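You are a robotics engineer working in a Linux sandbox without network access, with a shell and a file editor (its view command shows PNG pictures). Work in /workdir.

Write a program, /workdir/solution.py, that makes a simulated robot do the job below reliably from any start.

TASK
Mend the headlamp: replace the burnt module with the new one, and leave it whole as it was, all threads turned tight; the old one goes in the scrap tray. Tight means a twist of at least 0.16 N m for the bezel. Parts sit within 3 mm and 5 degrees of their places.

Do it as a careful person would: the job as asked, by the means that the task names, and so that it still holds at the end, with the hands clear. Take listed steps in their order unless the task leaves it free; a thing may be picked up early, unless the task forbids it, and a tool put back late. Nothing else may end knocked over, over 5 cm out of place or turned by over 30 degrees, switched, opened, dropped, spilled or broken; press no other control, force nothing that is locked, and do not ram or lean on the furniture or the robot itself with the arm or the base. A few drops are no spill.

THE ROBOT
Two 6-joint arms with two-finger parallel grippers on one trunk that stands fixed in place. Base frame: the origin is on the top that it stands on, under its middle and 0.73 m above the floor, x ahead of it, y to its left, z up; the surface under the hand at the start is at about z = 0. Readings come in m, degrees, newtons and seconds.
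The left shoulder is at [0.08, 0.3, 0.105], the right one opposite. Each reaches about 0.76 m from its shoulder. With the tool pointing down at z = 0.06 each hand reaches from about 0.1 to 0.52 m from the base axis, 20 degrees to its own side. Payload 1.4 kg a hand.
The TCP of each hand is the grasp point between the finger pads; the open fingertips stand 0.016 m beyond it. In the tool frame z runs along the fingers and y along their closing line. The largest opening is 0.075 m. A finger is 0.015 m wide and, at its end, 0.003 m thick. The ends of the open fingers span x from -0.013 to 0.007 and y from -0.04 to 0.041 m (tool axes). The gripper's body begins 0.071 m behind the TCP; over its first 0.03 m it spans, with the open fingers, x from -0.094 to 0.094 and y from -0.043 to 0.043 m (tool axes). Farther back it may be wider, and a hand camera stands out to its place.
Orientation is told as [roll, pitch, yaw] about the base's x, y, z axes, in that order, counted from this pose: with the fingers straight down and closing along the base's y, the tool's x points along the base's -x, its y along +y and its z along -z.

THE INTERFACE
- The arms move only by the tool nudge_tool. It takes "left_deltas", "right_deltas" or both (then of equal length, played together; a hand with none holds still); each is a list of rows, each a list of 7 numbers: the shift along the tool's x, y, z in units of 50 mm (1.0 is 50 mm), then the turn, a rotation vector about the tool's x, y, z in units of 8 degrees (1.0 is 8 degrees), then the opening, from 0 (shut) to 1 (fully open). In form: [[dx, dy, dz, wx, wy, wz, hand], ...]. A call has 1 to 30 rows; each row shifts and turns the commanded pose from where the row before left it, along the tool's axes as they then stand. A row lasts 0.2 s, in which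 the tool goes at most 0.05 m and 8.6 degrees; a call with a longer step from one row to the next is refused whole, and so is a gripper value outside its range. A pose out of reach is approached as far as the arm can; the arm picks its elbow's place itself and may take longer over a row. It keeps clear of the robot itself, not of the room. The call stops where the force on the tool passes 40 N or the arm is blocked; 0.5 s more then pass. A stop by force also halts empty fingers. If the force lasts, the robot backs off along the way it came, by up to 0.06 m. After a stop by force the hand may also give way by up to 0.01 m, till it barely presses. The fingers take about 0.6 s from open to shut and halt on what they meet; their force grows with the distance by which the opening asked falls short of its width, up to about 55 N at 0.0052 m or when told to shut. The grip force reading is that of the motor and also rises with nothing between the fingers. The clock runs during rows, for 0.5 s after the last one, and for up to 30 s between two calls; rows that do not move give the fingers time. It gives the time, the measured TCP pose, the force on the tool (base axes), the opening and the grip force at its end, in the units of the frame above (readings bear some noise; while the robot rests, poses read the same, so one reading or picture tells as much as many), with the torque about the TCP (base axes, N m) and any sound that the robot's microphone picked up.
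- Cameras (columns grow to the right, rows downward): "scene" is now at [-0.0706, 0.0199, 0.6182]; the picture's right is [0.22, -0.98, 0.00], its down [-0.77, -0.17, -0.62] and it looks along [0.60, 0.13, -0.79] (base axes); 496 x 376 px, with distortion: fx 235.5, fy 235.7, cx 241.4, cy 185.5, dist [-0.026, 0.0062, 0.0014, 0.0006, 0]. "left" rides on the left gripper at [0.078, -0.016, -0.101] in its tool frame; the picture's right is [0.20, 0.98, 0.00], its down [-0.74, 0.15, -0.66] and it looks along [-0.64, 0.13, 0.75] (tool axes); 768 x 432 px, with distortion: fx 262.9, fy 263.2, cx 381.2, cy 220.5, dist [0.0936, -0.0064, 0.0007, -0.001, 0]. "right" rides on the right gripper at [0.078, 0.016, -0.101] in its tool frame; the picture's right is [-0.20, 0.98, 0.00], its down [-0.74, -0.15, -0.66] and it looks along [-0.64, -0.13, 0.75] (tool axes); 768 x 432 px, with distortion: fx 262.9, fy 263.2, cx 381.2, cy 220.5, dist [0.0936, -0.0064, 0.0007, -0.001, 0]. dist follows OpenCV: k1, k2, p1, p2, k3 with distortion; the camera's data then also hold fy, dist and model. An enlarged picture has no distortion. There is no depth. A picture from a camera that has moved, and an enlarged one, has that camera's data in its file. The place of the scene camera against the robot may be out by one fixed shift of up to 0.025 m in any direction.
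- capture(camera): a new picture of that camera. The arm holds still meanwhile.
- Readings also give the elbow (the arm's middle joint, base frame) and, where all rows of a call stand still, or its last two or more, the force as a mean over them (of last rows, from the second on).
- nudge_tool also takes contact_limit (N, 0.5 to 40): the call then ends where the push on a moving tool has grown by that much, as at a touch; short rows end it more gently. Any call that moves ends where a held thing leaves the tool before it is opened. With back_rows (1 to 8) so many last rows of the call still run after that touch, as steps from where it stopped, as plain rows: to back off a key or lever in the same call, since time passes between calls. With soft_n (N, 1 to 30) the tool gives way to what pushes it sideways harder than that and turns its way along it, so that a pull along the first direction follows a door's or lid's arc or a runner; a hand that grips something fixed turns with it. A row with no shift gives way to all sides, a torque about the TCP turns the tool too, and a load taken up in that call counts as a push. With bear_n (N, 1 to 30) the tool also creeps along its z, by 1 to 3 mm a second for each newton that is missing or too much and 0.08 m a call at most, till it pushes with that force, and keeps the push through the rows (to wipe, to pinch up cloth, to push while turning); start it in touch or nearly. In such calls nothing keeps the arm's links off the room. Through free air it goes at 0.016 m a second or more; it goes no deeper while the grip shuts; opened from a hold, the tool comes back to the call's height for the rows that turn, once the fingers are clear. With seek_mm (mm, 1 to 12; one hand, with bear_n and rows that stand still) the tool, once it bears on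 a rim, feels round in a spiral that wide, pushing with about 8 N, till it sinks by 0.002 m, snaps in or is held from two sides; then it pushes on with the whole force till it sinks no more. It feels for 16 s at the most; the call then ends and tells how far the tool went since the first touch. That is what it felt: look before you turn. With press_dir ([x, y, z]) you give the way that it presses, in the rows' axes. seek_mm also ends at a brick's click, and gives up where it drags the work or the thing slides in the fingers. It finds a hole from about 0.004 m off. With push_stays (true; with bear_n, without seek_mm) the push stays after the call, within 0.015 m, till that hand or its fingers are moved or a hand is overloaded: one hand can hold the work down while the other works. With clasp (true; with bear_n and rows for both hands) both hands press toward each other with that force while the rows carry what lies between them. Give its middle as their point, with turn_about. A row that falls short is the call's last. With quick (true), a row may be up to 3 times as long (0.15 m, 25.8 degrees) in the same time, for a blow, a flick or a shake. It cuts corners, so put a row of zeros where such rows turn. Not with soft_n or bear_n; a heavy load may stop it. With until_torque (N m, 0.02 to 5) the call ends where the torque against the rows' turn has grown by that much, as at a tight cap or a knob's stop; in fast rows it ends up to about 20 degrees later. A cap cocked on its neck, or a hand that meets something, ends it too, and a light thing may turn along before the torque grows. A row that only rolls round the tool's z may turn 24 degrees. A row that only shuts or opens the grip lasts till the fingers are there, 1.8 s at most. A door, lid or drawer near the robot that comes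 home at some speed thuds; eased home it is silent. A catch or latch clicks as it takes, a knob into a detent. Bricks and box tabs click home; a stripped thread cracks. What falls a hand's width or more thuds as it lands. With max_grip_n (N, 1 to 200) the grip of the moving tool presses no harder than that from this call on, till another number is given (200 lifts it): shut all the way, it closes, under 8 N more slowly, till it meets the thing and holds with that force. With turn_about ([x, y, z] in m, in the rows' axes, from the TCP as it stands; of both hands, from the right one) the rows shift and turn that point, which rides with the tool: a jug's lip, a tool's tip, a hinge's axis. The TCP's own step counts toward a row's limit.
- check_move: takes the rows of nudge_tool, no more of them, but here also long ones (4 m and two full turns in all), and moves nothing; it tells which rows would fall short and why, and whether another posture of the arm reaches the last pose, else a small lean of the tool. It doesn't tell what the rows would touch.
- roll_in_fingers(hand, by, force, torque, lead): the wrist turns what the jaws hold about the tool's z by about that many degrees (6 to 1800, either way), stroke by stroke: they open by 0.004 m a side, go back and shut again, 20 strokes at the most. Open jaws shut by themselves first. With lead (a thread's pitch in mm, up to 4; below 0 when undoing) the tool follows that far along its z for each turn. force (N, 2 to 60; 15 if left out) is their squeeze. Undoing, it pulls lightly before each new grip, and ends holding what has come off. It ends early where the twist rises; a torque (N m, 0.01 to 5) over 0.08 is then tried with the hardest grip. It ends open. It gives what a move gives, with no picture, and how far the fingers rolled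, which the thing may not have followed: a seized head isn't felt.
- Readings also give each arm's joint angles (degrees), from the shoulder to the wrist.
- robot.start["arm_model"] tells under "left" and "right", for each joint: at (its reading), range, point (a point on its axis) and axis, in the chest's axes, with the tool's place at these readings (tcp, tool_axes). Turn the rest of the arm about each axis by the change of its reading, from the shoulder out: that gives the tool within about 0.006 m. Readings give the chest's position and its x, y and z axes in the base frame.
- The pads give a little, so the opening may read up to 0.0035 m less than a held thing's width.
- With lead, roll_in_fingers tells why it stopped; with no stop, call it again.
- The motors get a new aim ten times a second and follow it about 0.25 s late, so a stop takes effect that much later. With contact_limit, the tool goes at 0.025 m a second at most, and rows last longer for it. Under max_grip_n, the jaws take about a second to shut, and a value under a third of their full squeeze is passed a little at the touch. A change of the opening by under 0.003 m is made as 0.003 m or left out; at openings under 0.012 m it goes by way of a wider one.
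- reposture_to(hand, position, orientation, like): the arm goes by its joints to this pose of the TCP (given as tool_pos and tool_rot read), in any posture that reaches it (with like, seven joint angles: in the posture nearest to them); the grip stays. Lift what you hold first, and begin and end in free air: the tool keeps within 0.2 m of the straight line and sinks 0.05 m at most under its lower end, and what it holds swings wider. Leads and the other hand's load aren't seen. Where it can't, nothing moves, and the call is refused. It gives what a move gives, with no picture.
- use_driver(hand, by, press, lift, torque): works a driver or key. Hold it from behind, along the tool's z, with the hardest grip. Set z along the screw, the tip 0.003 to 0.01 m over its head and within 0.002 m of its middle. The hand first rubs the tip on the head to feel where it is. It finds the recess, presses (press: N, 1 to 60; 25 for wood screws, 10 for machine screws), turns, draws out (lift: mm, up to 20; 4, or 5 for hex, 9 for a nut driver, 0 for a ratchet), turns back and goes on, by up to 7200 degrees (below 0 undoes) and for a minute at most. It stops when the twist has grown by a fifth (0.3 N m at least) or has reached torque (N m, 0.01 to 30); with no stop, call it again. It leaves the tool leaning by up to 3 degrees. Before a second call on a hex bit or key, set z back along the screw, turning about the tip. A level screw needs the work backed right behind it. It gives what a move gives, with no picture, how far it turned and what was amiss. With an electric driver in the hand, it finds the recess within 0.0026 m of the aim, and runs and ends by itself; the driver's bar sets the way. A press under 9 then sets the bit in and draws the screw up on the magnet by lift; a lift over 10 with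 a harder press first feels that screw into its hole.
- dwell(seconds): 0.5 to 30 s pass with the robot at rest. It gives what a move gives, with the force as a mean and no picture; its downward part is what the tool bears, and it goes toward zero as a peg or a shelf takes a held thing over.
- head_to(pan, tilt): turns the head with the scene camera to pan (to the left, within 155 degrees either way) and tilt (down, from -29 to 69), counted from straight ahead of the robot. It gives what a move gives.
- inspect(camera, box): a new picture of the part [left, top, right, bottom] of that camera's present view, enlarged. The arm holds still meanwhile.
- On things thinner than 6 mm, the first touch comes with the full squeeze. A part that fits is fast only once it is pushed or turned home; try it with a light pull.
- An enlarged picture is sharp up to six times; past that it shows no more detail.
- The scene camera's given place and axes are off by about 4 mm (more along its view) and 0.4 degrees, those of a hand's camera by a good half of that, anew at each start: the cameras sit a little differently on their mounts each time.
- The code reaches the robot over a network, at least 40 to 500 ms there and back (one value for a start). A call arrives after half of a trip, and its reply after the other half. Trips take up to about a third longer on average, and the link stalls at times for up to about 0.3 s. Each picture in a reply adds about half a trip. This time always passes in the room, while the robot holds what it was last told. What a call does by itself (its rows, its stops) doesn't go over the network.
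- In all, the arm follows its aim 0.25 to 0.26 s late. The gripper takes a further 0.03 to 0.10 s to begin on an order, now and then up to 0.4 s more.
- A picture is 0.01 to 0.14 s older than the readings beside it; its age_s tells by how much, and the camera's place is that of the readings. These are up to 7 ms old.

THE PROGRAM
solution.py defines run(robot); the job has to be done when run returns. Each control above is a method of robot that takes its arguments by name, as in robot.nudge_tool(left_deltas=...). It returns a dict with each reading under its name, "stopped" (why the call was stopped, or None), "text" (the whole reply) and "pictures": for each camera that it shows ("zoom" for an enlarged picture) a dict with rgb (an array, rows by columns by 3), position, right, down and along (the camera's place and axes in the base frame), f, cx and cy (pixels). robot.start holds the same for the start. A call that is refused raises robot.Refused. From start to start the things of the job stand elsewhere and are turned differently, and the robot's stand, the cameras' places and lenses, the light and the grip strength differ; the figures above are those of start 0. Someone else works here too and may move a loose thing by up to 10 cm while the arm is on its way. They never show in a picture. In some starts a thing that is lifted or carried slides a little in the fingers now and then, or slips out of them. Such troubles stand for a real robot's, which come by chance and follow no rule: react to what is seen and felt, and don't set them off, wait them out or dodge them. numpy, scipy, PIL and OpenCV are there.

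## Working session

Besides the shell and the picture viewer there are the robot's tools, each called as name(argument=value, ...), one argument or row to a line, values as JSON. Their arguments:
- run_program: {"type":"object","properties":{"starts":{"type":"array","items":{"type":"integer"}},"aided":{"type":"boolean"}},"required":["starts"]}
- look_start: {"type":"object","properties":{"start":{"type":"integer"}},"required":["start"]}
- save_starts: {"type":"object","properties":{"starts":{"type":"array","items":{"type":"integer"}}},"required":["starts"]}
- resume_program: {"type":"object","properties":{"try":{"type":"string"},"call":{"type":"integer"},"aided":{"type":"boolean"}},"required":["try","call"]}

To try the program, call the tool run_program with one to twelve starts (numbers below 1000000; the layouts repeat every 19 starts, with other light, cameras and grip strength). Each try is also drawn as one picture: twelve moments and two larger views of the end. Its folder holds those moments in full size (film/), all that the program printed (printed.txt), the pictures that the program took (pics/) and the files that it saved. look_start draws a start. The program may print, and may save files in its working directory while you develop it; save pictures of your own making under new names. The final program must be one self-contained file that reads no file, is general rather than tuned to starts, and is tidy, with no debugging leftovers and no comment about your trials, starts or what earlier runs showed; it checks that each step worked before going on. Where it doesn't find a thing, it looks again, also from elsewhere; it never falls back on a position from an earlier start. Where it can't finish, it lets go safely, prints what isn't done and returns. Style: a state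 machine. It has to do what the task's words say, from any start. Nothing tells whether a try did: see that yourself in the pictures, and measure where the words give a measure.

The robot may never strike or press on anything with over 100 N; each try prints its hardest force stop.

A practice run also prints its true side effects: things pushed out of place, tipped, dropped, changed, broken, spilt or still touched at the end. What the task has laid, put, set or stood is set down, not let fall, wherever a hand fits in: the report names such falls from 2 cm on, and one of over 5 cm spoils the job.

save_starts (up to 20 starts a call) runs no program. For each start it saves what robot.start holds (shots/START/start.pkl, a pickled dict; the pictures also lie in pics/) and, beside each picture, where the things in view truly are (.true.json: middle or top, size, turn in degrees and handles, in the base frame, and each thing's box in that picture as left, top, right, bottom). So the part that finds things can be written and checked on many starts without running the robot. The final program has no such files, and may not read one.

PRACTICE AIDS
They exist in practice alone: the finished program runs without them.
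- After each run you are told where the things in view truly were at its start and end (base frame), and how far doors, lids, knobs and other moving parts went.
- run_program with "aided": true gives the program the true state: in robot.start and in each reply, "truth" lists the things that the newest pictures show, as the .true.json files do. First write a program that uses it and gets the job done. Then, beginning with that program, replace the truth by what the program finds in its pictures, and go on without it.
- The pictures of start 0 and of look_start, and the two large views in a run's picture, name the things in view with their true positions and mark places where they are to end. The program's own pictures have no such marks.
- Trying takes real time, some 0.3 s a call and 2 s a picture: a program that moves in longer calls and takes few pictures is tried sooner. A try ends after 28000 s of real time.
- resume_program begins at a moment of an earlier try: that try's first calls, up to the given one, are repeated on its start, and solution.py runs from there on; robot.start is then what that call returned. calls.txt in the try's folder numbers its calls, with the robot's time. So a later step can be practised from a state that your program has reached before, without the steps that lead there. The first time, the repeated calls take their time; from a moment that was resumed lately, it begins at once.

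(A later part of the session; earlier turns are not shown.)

```bash
cd /workdir && cat src/00_head.py src/10_geometry.py src/20_view.py
```

```text
import itertools
from collections import Counter, namedtuple
from contextlib import suppress
from enum import Enum, auto
from functools import cached_property

import cv2
import numpy as np
from scipy.spatial.transform import Rotation

EDGE_FLOOR = 0.035
BOARD_HALF = np.array([0.1605, 0.2405])
BOARD_TOP = 0.012
BODY_TOP = 0.043
NECK_TOP = 0.05
NECK_BORE = 0.0136
TRAY_FLOOR = 0.016
TRAY_SIDES = np.array([0.07, 0.09])
TONE_DOUBT = np.array([0.3, 0.12, 0.15])
ANY, BRIGHTER, DARKER, REDDER = np.array([[0, 0, 0], [1, 0, 0], [-1, 0, 0], [0, 1, 0]])
OPEN_WIDTH = 0.075
PADS = np.array([0.002, 0.0, 0.012])

# Outlines of the right hand's fingers as its camera sees them, in tool axes with the jaws shut:
# inner root, inner knee, both corners of the tip, outer knee, shoulder. The left hand is the mirror image.
FINGERS = 1e-3 * np.array([
    [[-28.59, 1.65, -22.35], [-0.98, 3.23, 7.0], [5.53, 1.23, 11.63],
     [8.13, -0.83, 12.81], [7.78, -5.96, -14.21], [5.63, -22.85, -47.76]],
    [[-42.54, 0.95, -37.97], [-5.23, -1.75, 0.31], [6.96, -1.06, 10.66],
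     [7.78, 1.64, 12.92], [8.34, 6.42, -15.46], [8.45, 23.71, -57.22]]])


# ---------------------------------------------------------------- geometry

UP = np.array([0.0, 0.0, 1.0])
FINGERS_DOWN = np.diag([-1.0, 1.0, -1.0])


def turn(vector):
    """Rotation matrix of a rotation vector."""
    return cv2.Rodrigues(np.asarray(vector, float))[0]


def turn_vector(matrix):
    return Rotation.from_matrix(matrix).as_rotvec()


def frame(axes=np.eye(3), origin=(0, 0, 0)):
    result = np.eye(4)
    result[:3, :3], result[:3, 3] = axes, origin
    return result


def nudge_frame(six):
    """Frame for three small turns and three shifts."""
    return frame(turn(six[:3]), six[3:6])


def apply(pose, points):
    return np.asarray(points) @ pose[:3, :3].T + pose[:3, 3]


def unit(vectors):
    vectors = np.asarray(vectors, float)
    return vectors / (np.linalg.norm(vectors, axis=-1, keepdims=True) + 1e-12)


def square_up(axes):
    left, _, right = np.linalg.svd(axes)
    return left @ right


def distance(a, b):
    """Distance in plan view."""
    return float(np.hypot(a[0] - b[0], a[1] - b[1]))


def at_height(point, z):
    return np.array([point[0], point[1], z])


def on_ground(points):
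    """The points moved down or up onto the board, or onto the bench beside it."""
    points = np.array(points)
    points[..., 2] = BOARD_TOP * np.all(np.abs(points[..., :2]) < BOARD_HALF + 0.005, -1)
    return points


class Chain:
    """Kinematics of one arm in the base frame; angles in radians."""

    def __init__(self, start, side):
        model = start["arm_model"][side]
        self.joints = joints = [i for i, axis in enumerate(model["axis"]) if np.any(axis)]
        chest = frame(square_up(np.transpose(start["chest axes"])), start["chest position"])
        self.home = np.radians(model["at"])[joints]
        self.limits = np.radians(model["range"])[joints]
        self.points = apply(chest, np.array(model["point"])[joints])
        self.axes = unit(np.array(model["axis"])[joints]) @ chest[:3, :3].T
        self.tool = chest @ frame(square_up(np.transpose(model["tool_axes"])), model["tcp"])

    def walk(self, angles):
        pose, points, axes = np.eye(4), [], []
        for point, axis, angle in zip(self.points, self.axes, angles - self.home):
            points.append(apply(pose, point))
            axes.append(pose[:3, :3] @ axis)
            spin = turn(axis * angle)
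            pose = pose @ frame(spin, point - spin @ point)
        return pose @ self.tool, np.array(points), np.array(axes)

    def forward(self, angles):
        return self.walk(angles)[0]

    def inverse(self, goal, angles):
        """Joint angles near the given ones that reach the goal, or None."""
        angles = np.array(angles)
        for _ in range(40):
            pose, points, axes = self.walk(angles)
            miss = np.r_[goal[:3, 3] - pose[:3, 3], 0.2 * turn_vector(goal[:3, :3] @ pose[:3, :3].T)]
            if np.abs(miss).max() < 2e-6:
                return angles
            slope = np.vstack([np.cross(axes, pose[:3, 3] - points).T, 0.2 * axes.T])
            step = np.linalg.solve(slope.T @ slope + 1e-6 * np.eye(6), slope.T @ miss)
            angles += step / max(1.0, np.abs(step).max() / 0.3)
        return None


def robust_fit(misses, start, mean, information, scale, rounds=3):
    """Gauss-Newton fit of pixel misses with a Gaussian prior; misses far over scale count little.

    Returns the parameters, their information matrix and the misses left.
    """
    values = np.array(start, float)
    for _ in range(rounds):
        miss = misses(values)
        slope = np.stack([(misses(values + 1e-6 * e) - miss) / 1e-6 for e in np.eye(len(values))], 1)
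        weight = 1 / (2 * scale * (1 + (miss / scale) ** 2)) ** 2
        total = information + (slope.T * weight) @ slope
        values -= np.linalg.solve(total, slope.T @ (weight * miss) + information @ (values - mean))
    return values, total, misses(values)


def grid(*ranges):
    """All points of a grid, given (half width, step) for each axis."""
    axes = [np.arange(-half, half + step / 2, step) for half, step in ranges]
    return np.stack(np.meshgrid(*axes), -1).reshape(-1, len(ranges))


def spread(*sigmas):
    """Information matrix of independent errors."""
    return np.diag(1 / np.hstack(sigmas).astype(float) ** 2)


# ---------------------------------------------------------------- pictures

class View:
    """A picture with its lens and its pose (camera to world)."""

    def __init__(self, picture):
        self.rgb = np.asarray(picture["rgb"], np.float32)
        self.height, self.width = self.rgb.shape[:2]
        self.focal = np.array([picture["f"], picture.get("fy", picture["f"])])
        self.centre = np.array([picture["cx"], picture["cy"]])
        self.lens = np.array(picture.get("dist", np.zeros(5)), float)
        axes = np.stack([picture["right"], picture["down"], picture["along"]], 1)
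        self.told = frame(square_up(axes), picture["position"])
        self.pose = self.told
        self.hidden = np.zeros((self.height, self.width), np.uint8)

    def local(self, points, pose=None):
        pose = self.pose if pose is None else pose
        return (np.asarray(points) - pose[:3, 3]) @ pose[:3, :3]

    def project(self, points, pose=None):
        local = self.local(points, pose)
        flat = np.clip(local[..., :2] / np.maximum(local[..., 2:], 1e-3), -2.5, 2.5)
        x, y = flat[..., 0], flat[..., 1]
        k1, k2, p1, p2, k3 = self.lens
        r2 = np.minimum(x * x + y * y, 6.0)
        gain = 1 + r2 * (k1 + r2 * (k2 + r2 * k3))
        bent = np.stack([x * gain + 2 * p1 * x * y + p2 * (r2 + 2 * x * x),
                         y * gain + 2 * p2 * x * y + p1 * (r2 + 2 * y * y)], -1)
        return bent * self.focal + self.centre

    def rays(self, pixels):
        """Directions of pixels in the camera's own axes."""
        flat = (np.reshape(pixels, (-1, 1, 2)) - self.centre) / self.focal
        flat = cv2.undistortPointsIter(flat, np.eye(3), self.lens, None, None, (cv2.TERM_CRITERIA_COUNT, 20, 0))
        return np.c_[flat[:, 0], np.ones(len(flat))]

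    def on_plane(self, rays, z, pose=None):
        pose = self.pose if pose is None else pose
        rays = rays @ pose[:3, :3].T
        return pose[:3, 3] + rays * (z - pose[2, 3]) / np.minimum(rays[:, 2:], -1e-3)

    def pixels_per_metre(self, point):
        return self.focal[0] / max(self.local(point)[2], 0.02)

    def shows(self, pixels, margin=3):
        """Which pixels lie in the picture and are not known to be covered."""
        x, y = np.moveaxis(np.round(pixels).astype(int), -1, 0)
        inside = (x >= margin) & (x < self.width - margin) & (y >= margin) & (y < self.height - margin)
        return inside & (self.hidden[np.clip(y, 0, self.height - 1), np.clip(x, 0, self.width - 1)] == 0)

    def hide(self, points, margin):
        """Marks the convex outline of the points, grown by a margin in metres, as covered."""
        hull = cv2.convexHull(np.round(self.project(points)).astype(np.int32))
        grow = int(np.ceil(2 * margin * self.pixels_per_metre(np.mean(points, 0))))
        cv2.fillConvexPoly(self.hidden, hull, 1)
        cv2.polylines(self.hidden, [hull], True, 1, max(1, grow))

    def box_round(self, points):
        """A box of the picture's own proportions round the points, for an enlarged picture."""
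        pixels, size = self.project(points), np.array([self.width, self.height])
        half = size / 2 * np.clip(np.max((np.ptp(pixels, axis=0) + 12) / size), 1 / 6, 1)
        middle = np.clip((pixels.min(0) + pixels.max(0)) / 2, half, size - half)
        return np.r_[middle - half, middle + half].round().astype(int).tolist()

    @staticmethod
    def sample(image, pixels):
        flat = np.asarray(pixels, np.float32).reshape(-1, pixels.shape[-2], 2)
        parts = [cv2.remap(image, flat[i:i + 30000], None, cv2.INTER_LINEAR, borderMode=cv2.BORDER_REPLICATE)
                 for i in range(0, len(flat), 30000)]
        return np.concatenate(parts).reshape(*pixels.shape[:-1], -1)

    @cached_property
    def tones(self):
        """Log brightness, redness and yellowness: edges in them outlast shadows."""
        red, green, blue = np.log(cv2.GaussianBlur(self.rgb, (0, 0), 0.8) + 20).transpose(2, 0, 1)
        return np.dstack([(red + 2 * green + blue) / 4, 1.5 * (red - green), green - blue])

    @cached_property
    def slopes(self):
        blurred = cv2.GaussianBlur(self.tones, (0, 0), 1.0)
        return [cv2.Sobel(blurred, cv2.CV_32F, dx, 1 - dx, scale=0.5) for dx in (1, 0)]

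    @cached_property
    def board(self):
        """Mask of the green board."""
        green = cv2.GaussianBlur(self.tones[..., 2] - self.tones[..., 1], (0, 0), 1.5)
        mask = (green > np.percentile(green, 98) - 0.09).astype(np.uint8)
        _, labels, stats, _ = cv2.connectedComponentsWithStats(cv2.morphologyEx(mask, cv2.MORPH_OPEN, np.ones((3, 3))))
        large = stats[:, cv2.CC_STAT_AREA] > 0.002 * mask.size
        large[0] = False
        return large[labels]

    @cached_property
    def board_tones(self):
        return np.median(self.tones[self.board] if self.board.any() else self.tones.reshape(-1, 3), 0)

    @cached_property
    def rim(self):
        """Rays through the board's rim, and rays one pixel farther out."""
        mask = self.board.astype(np.uint8)
        contours = cv2.findContours(mask, cv2.RETR_EXTERNAL, cv2.CHAIN_APPROX_NONE)[0]
        if not contours:
            return np.zeros((2, 0, 3))
        pixels = np.vstack([contour[::3, 0] for contour in contours]).astype(float)
        flat = (self.rays(pixels)[:, :2] * self.focal).astype(np.float32)
        hull = cv2.convexHull(flat)
        outermost = np.array([cv2.pointPolygonTest(hull, point, True) < 3.5 for point in flat.tolist()])
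        pixels = pixels[outermost & self.shows(pixels, 6)]
        if len(pixels) < 10:
            return np.zeros((2, 0, 3))
        soft = cv2.GaussianBlur(mask.astype(np.float32), (0, 0), 3)
        slope = np.dstack([cv2.Sobel(soft, cv2.CV_32F, dx, 1 - dx) for dx in (1, 0)])
        normals = -unit(self.sample(slope, pixels))
        green = cv2.GaussianBlur(self.rgb @ np.float32([-0.015, 0.025, -0.01]), (0, 0), 0.8)
        pixels, clear = self.edges(pixels, normals, 3, DARKER, green)
        return np.array([self.rays(pixels), self.rays(pixels + normals)])[:, clear]

    def rim_misses(self, pose):
        """How many pixels each rim point lies outside the board as seen from the pose."""
        here, beyond = (np.max(np.abs(self.on_plane(rays, BOARD_TOP, pose)[:, :2]) - BOARD_HALF, 1)
                        for rays in self.rim)
        return here / np.maximum(np.abs(beyond - here), 0.7 * (pose[2, 3] - BOARD_TOP) / self.focal[0])

    def normals(self, points, ways, pose=None):
        """Pixels of outline points and the picture's normals there, from (tangent, outward) pairs in space."""
        pixels = self.project(points, pose)
        along = unit(self.project(points + 1e-4 * ways[..., 0, :], pose) - pixels)
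        normals = along[..., ::-1] * [1, -1]
        side = np.sum((self.project(points + 1e-4 * ways[..., 1, :], pose) - pixels) * normals, -1, keepdims=True)
        return pixels, np.where(side < 0, -normals, normals)

    def support(self, pixels, normals, outside):
        """How well candidate outlines (candidates x points x 2) lie on edges, from 0 to 1."""
        dx, dy = (self.sample(slope, pixels) for slope in self.slopes)
        across = dx * normals[..., :1] + dy * normals[..., 1:]
        along = dx * normals[..., 1:] - dy * normals[..., :1]
        strength = np.maximum(np.linalg.norm(across, axis=-1) - np.linalg.norm(along, axis=-1), 0)
        shown = self.shows(pixels)
        merit = shown * (np.sum(across * outside, -1) >= 0) * strength / (strength + 2 * EDGE_FLOOR)
        return merit.sum(-1) / np.maximum(shown.sum(-1), 0.5 * shown.shape[-1])

    def edges(self, pixels, normals, reach, outside, image=None):
        """Finds the edge across each normal; outside tells how the tones change across it.

        Returns the edge pixels and which of them are clear.
        """
        image = self.tones if image is None else image
        steps = np.arange(-reach - 1.5, reach + 1.6, 0.5)
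        lines = pixels[:, None] + normals[:, None] * steps[:, None]
        beside = normals[:, None, ::-1] * [1, -1]
        profile = sum(self.sample(image, lines + k * beside) for k in (-1.5, 0, 1.5)) / 3
        change = profile[:, 4:] - profile[:, :-4]
        strength = np.linalg.norm(change, axis=2)
        steps = steps[3:-3]
        before, here, after = strength[:, :-2], strength[:, 1:-1], strength[:, 2:]
        peak = (here >= before) & (here > after) & (np.sum(change[:, 1:-1] * outside[..., None, :], 2) >= 0)
        merit = peak * np.sqrt(here) * np.exp(-0.5 * (steps / (0.7 * reach)) ** 2)
        rows, best = np.arange(len(pixels)), merit.argmax(1)
        a, b, c = before[rows, best], here[rows, best], after[rows, best]
        offset = steps[best] + 0.25 * np.clip((a - c) / (a - 2 * b + c - 1e-9), -1, 1)
        clear = peak[rows, best] & (b > EDGE_FLOOR) & self.shows(pixels)
        return pixels + normals * offset[:, None], clear
```

```bash
cd /workdir && cat src/30_calib.py src/40_parts.py
```

```text
# ---------------------------------------------------------------- where the cameras and hands truly are

def settle_on_rim(view, pose_of, mean, information):
    """Fits the parameters behind a camera's pose to the board's rim; None if the rim does not bear it out."""
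    if view.rim.shape[1] < 25:
        return None
    values = mean
    for scale in (40, 15, 5, 1.5, 0.5):
        values, total, miss = robust_fit(lambda x: view.rim_misses(pose_of(x)), values, mean,
                                         information * 0.5 / scale, scale)
    if np.mean(np.abs(miss) < 1) < 0.5 or (values - mean) @ information @ (values - mean) > 60:
        return None
    return values, total


def find_board(view):
    """Places the scene camera in the world, whose frame is the board's; returns the base's pose or None."""
    if view.rim.shape[1] < 25:
        return None
    rim = view.on_plane(view.rim[0], BOARD_TOP, view.told)[:, :2]
    middle, sides, angle = cv2.minAreaRect(rim.astype(np.float32))
    if np.abs(np.sort(sides) / BOARD_HALF / 2 - 1).max() > 0.2:
        return None
    yaw = np.radians((angle + (90 if sides[0] > sides[1] else 0) + 90) % 180 - 90)
    base = np.linalg.inv(frame(turn(yaw * UP), at_height(middle, 0)))
    fit = settle_on_rim(view, lambda x: base @ view.told @ nudge_frame(x), np.zeros(6), spread([0.02] * 3, [0.02] * 3))
    if fit is None:
        return None
    view.pose = base @ view.told @ nudge_frame(fit[0])
    return base


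def finger_corners(side, width):
    corners = FINGERS + np.array([[[0, -width / 2, 0]], [[0, width / 2, 0]]])
    return corners * [1, 1 if side == "right" else -1, 1]


def find_mount(view, side, nominal):
    """The hand camera's pose in tool axes, from the outline of the open fingers; None if they are unclear."""
    points, ways = [], []
    for corners in finger_corners(side, OPEN_WIDTH):
        away = np.array([0, np.sign(corners[0, 1]), 0])
        for a, b, count, outward in zip(corners, corners[1:], (10, 3, 1, 6, 12), (-away, -away, [1, 0, 1], away, away)):
            points += [a + (b - a) * (0.08 + 0.84 * (i + 0.5) / count) for i in range(count)]
            ways += [[unit(b - a), outward]] * count
    points, ways = np.array(points), np.array(ways)
    shifts = grid((0.005, 0.001), (0.005, 0.001), (0.009, 0.001))
    pixels = view.project(points - (shifts @ nominal[:3, :3].T)[:, None], nominal)
    support = view.support(pixels, view.normals(points, ways, nominal)[1], BRIGHTER)
    values = np.r_[0, 0, 0, shifts[support.argmax()]]
    for reach in (3, 2):
        pixels, normals = view.normals(points, ways, nominal @ nudge_frame(values))
        found, clear = view.edges(pixels, normals, reach, BRIGHTER)
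        values, _, miss = robust_fit(
            lambda x: np.sum((view.project(points, nominal @ nudge_frame(x)) - found) * normals, 1)[clear],
            values, np.zeros(6), spread([0.003] * 3, 0.0015, 0.0015, 0.003), reach / 5)
    return nominal @ nudge_frame(values) if np.sum(np.abs(miss) < 0.6) > 0.6 * len(points) else None


class Calibration:
    """Maps an arm's read joint angles to its tool's true pose, learning from each sight of the board.

    Parameters: lasting joint offsets, the joints' play at the moment, and the base's pose.
    """

    PLAY = np.radians([0.17, 0.08, 0.08, 0.08, 0.08, 0.1])
    DRIFT = np.radians(0.04)

    def __init__(self, chain, base):
        self.chain, self.base = chain, base
        self.values, self.last_angles = np.zeros(18), chain.home
        self.covariance = np.linalg.inv(spread(np.radians([2, 2, 2, 3, 3, 3]), self.PLAY,
                                               0.002, 0.002, 0.015, 0.02, 0.02, 0.002))

    def tool(self, angles, values=None):
        values = self.values if values is None else values
        return self.base @ nudge_frame(values[12:]) @ self.chain.forward(angles + values[:6] + values[6:12])

    def angles(self, goal, seed):
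        """Read joint angles that put the tool at the goal, or None."""
        offsets = self.values[:6] + self.values[6:12]
        found = self.chain.inverse(np.linalg.inv(self.base @ nudge_frame(self.values[12:])) @ goal, seed + offsets)
        return None if found is None else found - offsets

    def learn(self, view, angles, mount):
        mean, covariance = self.values.copy(), self.covariance.copy()
        mean[6:12] = covariance[6:12] = covariance[:, 6:12] = 0
        drift = self.DRIFT + 0.004 * np.linalg.norm((angles - self.last_angles)[:5])
        covariance += np.diag(np.r_[[drift] * 6, self.PLAY, np.zeros(6)] ** 2)
        fit = settle_on_rim(view, lambda x: self.tool(angles, x) @ mount, mean, np.linalg.inv(covariance))
        if fit is not None:
            self.values, self.covariance, self.last_angles = fit[0], np.linalg.inv(fit[1]), angles
        return fit is not None

    def learn_height(self, angles, point, z, doubt):
        """Takes in that a point, given in tool axes, truly lies at the height z."""
        def height(values):
            return apply(self.tool(angles, values), point)[2]

        slope = np.array([(height(self.values + 1e-6 * e) - height(self.values)) / 1e-6 for e in np.eye(18)])
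        gain = self.covariance @ slope / (slope @ self.covariance @ slope + doubt ** 2)
        self.values = self.values + gain * (z - height(self.values))
        self.covariance = self.covariance - np.outer(gain, slope @ self.covariance)


# ---------------------------------------------------------------- the round parts

# How freely a thing may sit: its likely tilt and rise, and the lowest and highest it is sought at.
Play = namedtuple("Play", "tilt rise low high")
STANDING = Play(0.01, 0.002, -0.003, 0.003)
PERCHED = Play(0.08, 0.005, -0.003, 0.01)
HELD = Play(0.08, 0.005, -0.016, 0.006)


class Shape:
    """A round part whose foot is its origin; sizes are given in millimetres.

    A ring is (radius, height, arc, outside): arc says which stretch of it shows, outside is as in View.edges.
    A wall is (radius, lower height, upper height, outside) and gives the two sides of the outline.
    """

    def __init__(self, name, radius, height, rings, walls=()):
        self.name, self.radius, self.height = name, radius / 1000, height / 1000
        self.rings, self.walls = rings, walls

    def outline(self, pose, eye, count):
        """Outline seen from the eye, in the part's axes: points, (tangent, outward) pairs and polarity.

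        What is sunk in the lamp's neck is left out.
        """
        x, y, _ = (eye - pose[:3, 3]) @ pose[:3, :3]
        limb = np.arccos(min(0.95, self.radius / max(np.hypot(x, y), 1e-6)))
        arcs = {"near": (-limb, limb), "far": (limb, 2 * np.pi - limb), "all": (-np.pi, np.pi)}
        rows = []
        for radius, height, arc, outside in self.rings:
            low, high = arcs[arc]
            steps = int(count * (high - low) * np.sqrt(radius / 15))
            rows += [(radius, height, low + (high - low) * (i + 0.5) / steps, 0, *outside) for i in range(steps)]
        for radius, low, high, outside in self.walls:
            steps = max(2, int(count * (high - low) / 20))
            rows += [(radius, height, angle, 1, *outside)
                     for height in np.linspace(low, high, steps) for angle in (-limb, limb)]
        if self.radius < NECK_BORE and pose[2, 3] > BODY_TOP - 0.008:
            rows = [row for row in rows if pose[2, 3] + row[1] / 1000 > NECK_TOP]
        radius, height, angle, upright, *outside = np.transpose(rows)
        angle += np.arctan2(y, x)
        outward = np.stack([np.cos(angle), np.sin(angle), 0 * angle], 1)
        tangent = np.where(upright[:, None], UP, np.cross(UP, outward))
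        points = (radius[:, None] * outward + height[:, None] * UP) / 1000
        return points, np.stack([tangent, outward], 1), np.transpose(outside)

    def hull(self, pose):
        angles = np.linspace(0, 2 * np.pi, 24)
        return apply(pose, [(self.radius * np.cos(a), self.radius * np.sin(a), z)
                            for a in angles for z in (0, self.height)])

    def spot(self, view, pose, reach, play):
        """Tries the part all round the pose; returns up to three distinct poses with their support."""
        shifts = grid((reach, 0.001), (reach, 0.001), ((play.high - play.low) / 2, 0.001))
        shifts[:, 2] += (play.high + play.low) / 2
        points, ways, outside = self.outline(pose, view.pose[:3, 3], 5)
        points = apply(pose, points)
        pixels = view.project(points + shifts[:, None])
        support = view.support(pixels, view.normals(points, ways @ pose[:3, :3].T)[1], outside)
        middles, floor, best = pixels.mean(1), max(0.4, 0.8 * support.max()), []
        while len(best) < 3 and support.max() > floor:
            best.append((frame(origin=shifts[support.argmax()]) @ pose, support.max()))
            support[np.linalg.norm(middles - middles[support.argmax()], axis=1) < 3] = 0
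        return best

    def fit(self, view, pose, expected, play):
        """Draws the outline from the pose onto the edges; returns the new pose and the share that lies on them."""
        information = spread(play.tilt, play.tilt, 1e-3, 0.05, 0.05, play.rise)
        start = np.linalg.inv(expected) @ pose
        values = np.r_[turn_vector(start[:3, :3]), start[:3, 3]]
        for reach in np.maximum(2, view.pixels_per_metre(pose[:3, 3]) / 1000 * np.array([1.4, 1.1, 0.8, 0.5, 0.3])):
            pose = expected @ nudge_frame(values)
            points, ways, outside = self.outline(pose, view.pose[:3, 3], 14)
            pixels, normals = view.normals(apply(pose, points), ways @ pose[:3, :3].T)
            found, clear = view.edges(pixels, normals, reach, outside)
            values, _, miss = robust_fit(
                lambda x: np.sum((view.project(apply(expected @ nudge_frame(x), points)) - found) * normals, 1)[clear],
                values, np.zeros(6), information, reach / 2.5)
        shown = max(view.shows(pixels).sum(), 0.3 * len(pixels))
        return expected @ nudge_frame(values), np.sum(np.abs(miss) < reach / 2) / shown

    def refine(self, wide, close, spots, expected, play):
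        """The best fit in the close view, from spots in the wide one; of like fits, that nearest the expected."""
        def merit(fit):
            return fit[1] - 10 * np.linalg.norm(fit[0][:3, 3] - expected[:3, 3])

        best = max((self.fit(close, self.fit(wide, pose, expected, play)[0], expected, play) for pose, _ in spots),
                   key=merit, default=(None, 0))
        if spots and best[1] < 0.8:
            step = 0.0018 * unit(at_height(close.pose[:3, 3] - best[0][:3, 3], 0))
            best = max(best, *(self.fit(close, frame(origin=k * step) @ best[0], expected, play) for k in (-1, 1)),
                       key=merit)
        return best


class Part(Shape):
    """A shape that gets handled.

    A face is (radius, height, tones against the board's). The pads take the part at the height pads
    above its foot with the force squeeze. In the whole lamp its foot is seat above that of its base.
    """

    def __init__(self, *sizes, faces, pads, squeeze, base, seat, **outline):
        super().__init__(*sizes, **outline)
        self.pads, self.squeeze, self.base, self.seat = pads / 1000, squeeze, base, seat / 1000
        angles = np.linspace(0, 2 * np.pi, 6, endpoint=False)
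        self.face_points = np.array([(r * np.cos(a), r * np.sin(a), z) for r, z, _ in faces for a in angles]) / 1000
        self.face_tones = np.repeat([tones for _, _, tones in faces], len(angles), 0)

    def unlikeness(self, view, feet):
        """How far the colours are from those of the part standing at each foot, from 0 to 1."""
        pixels = view.project(feet[:, None] + self.face_points)
        miss = np.sum(((view.sample(view.tones, pixels) - view.board_tones - self.face_tones) / TONE_DOUBT) ** 2, -1)
        return np.where(view.shows(pixels), miss / (miss + 3), 1).mean(1)

    def likely_feet(self, view):
        """The spots on or near the board where the colours best suit the part."""
        feet = on_ground(grid((BOARD_HALF[0] + 0.1, 0.002), (BOARD_HALF[1] + 0.1, 0.002), (0, 1)))
        unlikeness, best = self.unlikeness(view, feet), []
        while len(best) < 4 and unlikeness.min() < 0.6:
            best.append(feet[unlikeness.argmin()])
            unlikeness[np.linalg.norm(feet - best[-1], axis=1) < self.radius] = 1
        return best


NECK = Shape("neck", 19, 7, [(19.0, 0, "near", REDDER), (17.7, 6.9, "near", ANY), (13.6, 6.95, "all", BRIGHTER)])
NECK_FOOT = Shape("neck's foot", 19, 7, [(19.0, 0, "near", REDDER)])
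REFLECTOR_FOOT = Shape("reflector's foot", 17.7, 23, [(17.65, 0, "near", ANY)])
OLD_MODULE = Part("burnt module", 12.2, 18,
                  rings=[(12.1, 16.35, "all", ANY), (9.65, 17.4, "all", ANY), (12.1, 0, "near", ANY)],
                  walls=[(12.1, 2, 15, ANY)],
                  faces=[(6, 17.4, (-0.85, 0.27, 0.05)), (11, 17, (-0.75, 0.17, -0.04))],
                  pads=14.5, squeeze=15, base=NECK, seat=0)
NEW_MODULE = Part("new module", 12.2, 18,
                  rings=[(12.1, 16.35, "all", ANY), (9.7, 17.4, "all", REDDER), (12.1, 0, "near", ANY)],
                  walls=[(12.15, 2, 15, ANY)],
                  faces=[(1, 19, (0.35, 0.19, 0.5)), (6.5, 17.4, (0.55, 0.11, -0.04))],
                  pads=14.5, squeeze=15, base=NECK, seat=0)
OPTICS = Part("reflector and lens", 17.7, 32.3,
              rings=[(17.65, 32.3, "all", DARKER), (17.75, 23.4, "near", ANY), (17.65, 0, "near", ANY)],
              walls=[(17.7, 2, 22, ANY)],
              faces=[(5, 32, (0.35, 0.01, -0.09)), (14, 32, (0.3, 0.02, -0.09))],
              pads=11, squeeze=15, base=NECK, seat=12)
REFLECTOR = Part("reflector", 17.7, 23.2,
                 rings=[(17.7, 23.2, "all", ANY), (15.15, 23.2, "all", ANY)],
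                 faces=[(16.5, 23.2, (-0.35, 0.13, -0.04)), (11, 23.2, (-0.45, 0.09, -0.09))],
                 pads=11, squeeze=15, base=NECK, seat=12)
LENS = Part("lens", 17.7, 15.6,
            rings=[(17.65, 15.6, "all", DARKER), (17.7, 6.6, "near", DARKER)],
            faces=[(5, 15.6, (0.35, 0.01, -0.09)), (14, 15.6, (0.3, 0.02, -0.09))],
            pads=12, squeeze=15, base=REFLECTOR, seat=17)
BEZEL = Part("bezel", 23.6, 48.8,
             rings=[(23.6, 0, "near", ANY), (14.65, 48.8, "all", ANY), (22.25, 48.6, "all", ANY)],
             walls=[(23.65, 3, 40, ANY)],
             faces=[(8, 48.8, (-1.5, 0.1, -0.04)), (18.5, 48.8, (-0.9, 0.08, -0.12))],
             pads=18, squeeze=22, base=NECK, seat=5)


def find_patch(view, redness, yellowness, z):
    """Middle and sides of the largest patch on or near the board whose colour lies in the given ranges, or None."""
    _, red, yellow = np.moveaxis(view.tones - view.board_tones, -1, 0)
    mask = (redness[0] < red) & (red < redness[1]) & (yellowness[0] < yellow) & (yellow < yellowness[1])
    mask = cv2.morphologyEx(mask.astype(np.uint8), cv2.MORPH_OPEN, np.ones((3, 3)))
    if len(rows) < 40:
        return None
    points = view.on_plane(view.rays(np.c_[columns, rows].astype(float)), z)[:, :2]
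    points = points[np.all(np.abs(points) < BOARD_HALF + [0.04, 0.12], 1)]
    if len(points) < 40:
        return None
    points = points[np.linalg.norm(points - np.median(points, 0), axis=1) < 0.08]
    if len(points) < 40:
        return None
    middle, sides, _ = cv2.minAreaRect(points.astype(np.float32))
    return np.array(middle), np.sort(sides)


def find_lamp(view):
    """Foot of the lamp's neck, roughly, or None."""
    patch = find_patch(view, (0.62, 1.1), (0.2, 1.0), BODY_TOP - 0.005)
    return at_height(patch[0], BODY_TOP) if patch and 0.03 < patch[1][0] and patch[1][1] < 0.1 else None


def find_tray(view):
    """Middle of the scrap tray's floor, or None unless all of it is seen."""
    patch = find_patch(view, (0.9, 3.0), (-0.3, 0.2), TRAY_FLOOR + 0.007)
    return at_height(patch[0], TRAY_FLOOR) if patch and np.abs(patch[1] - TRAY_SIDES - 0.008).max() < 0.02 else None


def stays_behind(lamp, before, after):
    """Whether the lamp's orange body kept its place in the world, not in the picture, while the hand rose."""
    points = lamp + grid((0.04, 0.001), (0.04, 0.001), (0, 1)) - 0.003 * UP
    points = points[before.shows(before.project(points)) & after.shows(after.project(points))]

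    def orange(view, projector):
        return np.clip(view.sample(view.tones, projector.project(points))[:, 1] - before.board_tones[1], 0.35, 0.6)

    first = orange(before, before)
    return np.abs(orange(after, after) - first).sum() < np.abs(orange(after, before) - first).sum()
```

```bash
cd /workdir && cat src/50_arm.py
```

```text
# ---------------------------------------------------------------- the arms

class Trouble(Exception):
    """A step did not turn out as it should."""


def hold_for(part, lean):
    """Tool pose in the axes of an upright part that the pads take."""
    return frame(turn([0, -np.radians(lean), 0]) @ FINGERS_DOWN, part.pads * UP) @ frame(origin=-PADS)


class Arm:
    """One arm with its gripper and camera.

    It is steered by the foot of an upright part that it holds or is about to take: hold is the tool's pose
    in that part's axes, and spin (degrees) turns the hand clockwise from the line out of the shoulder.
    """

    FRICTION = np.radians([0.2, 0.7, 0.55, 0.4, 0.25, 0.35])
    SHAKE = np.outer([2.2, -1.9, 1.6, -1.4, 1.25, -1.1, 1.0, -0.9, 0.8, -0.7, 0], FRICTION * [1, 1, -1, 1, 1, 1])

    def __init__(self, robot, side, base):
        self.robot, self.side = robot, side
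        self.chain = Chain(robot.start, side)
        self.calibration = Calibration(self.chain, base)
        self.shoulder = apply(base, self.chain.points[0])
        self.outward = base[:3, 1] * (1 if side == "left" else -1)
        self.ahead = base[:3, 0]
        self.read(robot.start)
        self.command = self.goal = self.angles
        self.opening, self.part = 1.0, None
        self.hold, self.spin = frame(FINGERS_DOWN), 0
        view = View(robot.start["pictures"][side])
        self.told_mount = np.linalg.inv(self.chain.forward(self.angles)) @ view.told
        self.mount = find_mount(view, side, self.told_mount)

    def read(self, reply):
        reading = {key[len(self.side) + 1:]: value for key, value in reply.items() if key.startswith(self.side + "_")}
        axes = Rotation.from_euler("xyz", reading["tool_rot"], degrees=True).as_matrix() @ FINGERS_DOWN
        rough = np.radians(reading["joint angles"])[self.chain.joints]
        fine = self.chain.inverse(frame(axes, reading["tool_pos"]), rough)
        self.angles = rough if fine is None else fine
        self.width, self.twist = reading["gripper_width"], reading["ft_torque"][2]

    @property
    def tool(self):
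        return self.calibration.tool(self.angles)

    @property
    def held(self):
        """Pose of the part that the hand holds or aims at."""
        return self.tool @ np.linalg.inv(self.hold)

    def bearing(self, point):
        return np.arctan2(point[1] - self.shoulder[1], point[0] - self.shoulder[0])

    def stand(self, point, spin):
        return frame(turn((self.bearing(point) - np.radians(spin)) * UP), point)

    def margin(self, point, spin, hold):
        """Degrees left to the nearest joint limit, or to a stretched elbow, in that pose."""
        seed = np.r_[self.bearing(point), self.chain.home[1:5], np.radians(spin)]
        angles = self.calibration.angles(self.stand(point, spin) @ hold, seed)
        if angles is None:
            return -90
        low, high = self.chain.limits.T
        return np.degrees(min(np.min(angles - low), np.min(high - angles), (angles[2] - np.radians(35)) / 2))

    def send(self, rows, **options):
        try:
            reply = self.robot.nudge_tool(**{self.side + "_deltas": rows}, **options)
        except self.robot.Refused as refusal:
            raise Trouble(f"a move was refused ({refusal})")
        self.read(reply)
        if reply["stopped"]:
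            self.command = self.goal = self.angles
            raise Trouble(f"the {self.side} arm stopped ({reply['stopped']})")

    def play(self, commands):
        """Commands the joint angles one after the other, a row each."""
        low, high = (self.chain.limits + np.radians([0.5, -0.5])).T
        rows, angles = [], self.command
        for target in np.clip(commands, low, high):
            whole = np.linalg.inv(self.chain.forward(angles)) @ self.chain.forward(target)
            pieces = 1 + int(max(np.linalg.norm(whole[:3, 3]) / 0.047,
                                 np.degrees(np.linalg.norm(turn_vector(whole[:3, :3]))) / 8.3))
            poses = [self.chain.forward(between) for between in np.linspace(angles, target, pieces + 1)]
            for before, after in zip(poses, poses[1:]):
                step = np.linalg.inv(before) @ after
                rows.append(np.r_[step[:3, 3] / 0.05, np.degrees(turn_vector(step[:3, :3])) / 8, self.opening].tolist())
            angles = target
        for first in range(0, len(rows), 30):
            self.send(rows[first:first + 30])
        self.command = angles
        if self.part and not self.holds(self.part):
            raise Trouble(f"the {self.part.name} left the fingers")

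    def follow(self, poses):
        """Moves the tool through the poses, leading each joint by its friction."""
        path = [self.goal]
        for pose in poses:
            path.append(self.calibration.angles(pose, path[-1]))
            if path[-1] is None:
                raise Trouble(f"the {self.side} arm cannot reach")
        self.play(path[1:] + self.FRICTION * np.clip(np.diff(path, axis=0) / np.radians(0.08), -1, 1))
        self.goal = path[-1]

    def move(self, point, spin=None, step=0.025, swing=6.5):
        """Takes the part's foot straight to the point, by at most step metres and swing degrees a row."""
        self.spin = self.spin if spin is None else spin
        start = self.calibration.tool(self.goal) @ np.linalg.inv(self.hold)
        origin = start[:3, 3]
        first_spin = (np.degrees(self.bearing(origin) - np.arctan2(start[1, 0], start[0, 0])) + 180) % 360 - 180
        tilt = turn_vector(self.stand(origin, first_spin)[:3, :3].T @ start[:3, :3])
        rows = 1 + int(max(np.linalg.norm(point - origin) / step, abs(self.spin - first_spin) / swing,
                           np.degrees(np.linalg.norm(tilt)) / swing))
        self.follow([self.stand(origin + (point - origin) * t, first_spin + (self.spin - first_spin) * t)
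                     @ frame(turn(tilt * (1 - t))) @ self.hold for t in np.arange(1, rows + 1) / rows])

    def shake(self, point):
        """Comes to rest on the point with a fading shake, which frees the joints from their friction."""
        goal = self.calibration.angles(self.stand(point, self.spin) @ self.hold, self.goal)
        if goal is None:
            raise Trouble(f"the {self.side} arm cannot reach")
        self.play(goal + self.SHAKE)
        self.goal = goal

    def settle(self, point):
        """Comes to rest on a point in free air; what it misses by shows how far the command has crept."""
        self.shake(point)
        self.command = self.command + 0.4 * (self.angles - self.command)

    def rise(self, z):
        if self.held[2, 3] < z - 0.002:
            self.move(at_height(self.held[:3, 3], z), step=0.012)

    def holds(self, part):
        return abs(self.width - 2 * part.radius + 0.0013) < 0.002

    def open(self, width=OPEN_WIDTH):
        self.opening, self.part = min(1.0, width / OPEN_WIDTH), None
        self.send([[0, 0, 0, 0, 0, 0, self.opening]])

    def close(self, part, squeeze=None):
        width, self.opening = self.width, 0.0
        self.send([[0, 0, 0, 0, 0, 0, 0.0]], max_grip_n=squeeze or part.squeeze)
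        if not self.holds(part):
            self.open(width)
            raise Trouble(f"the fingers did not close on the {part.name}")
        self.part = part

    def placed(self, picture):
        """The view of a picture from this hand's camera, with the fingers marked."""
        view, tool = View(picture), self.tool
        view.pose = tool @ self.mount
        for corners in finger_corners(self.side, self.width):
            view.hide(apply(tool, [*corners[2:], [0.008, corners[2, 1], -0.05]]), 0.0005)
        return view

    def look(self):
        """A wide view, from which the arm also learns where it truly is."""
        picture = self.robot.capture(camera=self.side)["pictures"][self.side]
        bare = View(picture)
        if self.mount is None:
            self.mount = find_mount(bare, self.side, self.told_mount)
            if self.mount is None:
                raise Trouble(f"the {self.side} fingers cannot be made out")
        self.sure = self.calibration.learn(bare, self.angles, self.mount)
        return self.placed(picture)

    def close_up(self, wide, points):
        box = wide.box_round(points)
        return self.placed(self.robot.inspect(camera=self.side, box=box)["pictures"]["zoom"])

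    def measure(self, wide, *sought):
        """Poses of shapes, each given with its expected pose, how far aside it may be and its play; None if unseen.

        Earlier shapes may cover later ones. Those that stand at a known height refine the calibration.
        """
        tool, close, poses = self.tool, None, []
        for shape, expected, reach, play in sought:
            spots = shape.spot(wide, expected, reach, play)
            if spots and close is None:
                hulls = [other.hull(pose) for other, pose, *_ in sought[1:]]
                close = self.close_up(wide, np.vstack([shape.hull(spots[0][0]), *hulls]))
            pose, share = shape.refine(wide, close, spots, expected, play)
            poses.append(np.linalg.inv(tool) @ pose if share > 0.58 else None)
            if share > 0.75 and play is STANDING and expected[2, 3] in (0, BOARD_TOP, BODY_TOP):
                doubt = 0.025 * np.sum(wide.local(pose[:3, 3]) ** 2)
                self.calibration.learn_height(self.angles, poses[-1][:3, 3], expected[2, 3], doubt)
            for view in filter(None, (wide, close)):
                view.hide(shape.hull(expected if poses[-1] is None else pose), 0.0005)
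        return [None if pose is None else self.tool @ pose for pose in poses]
```

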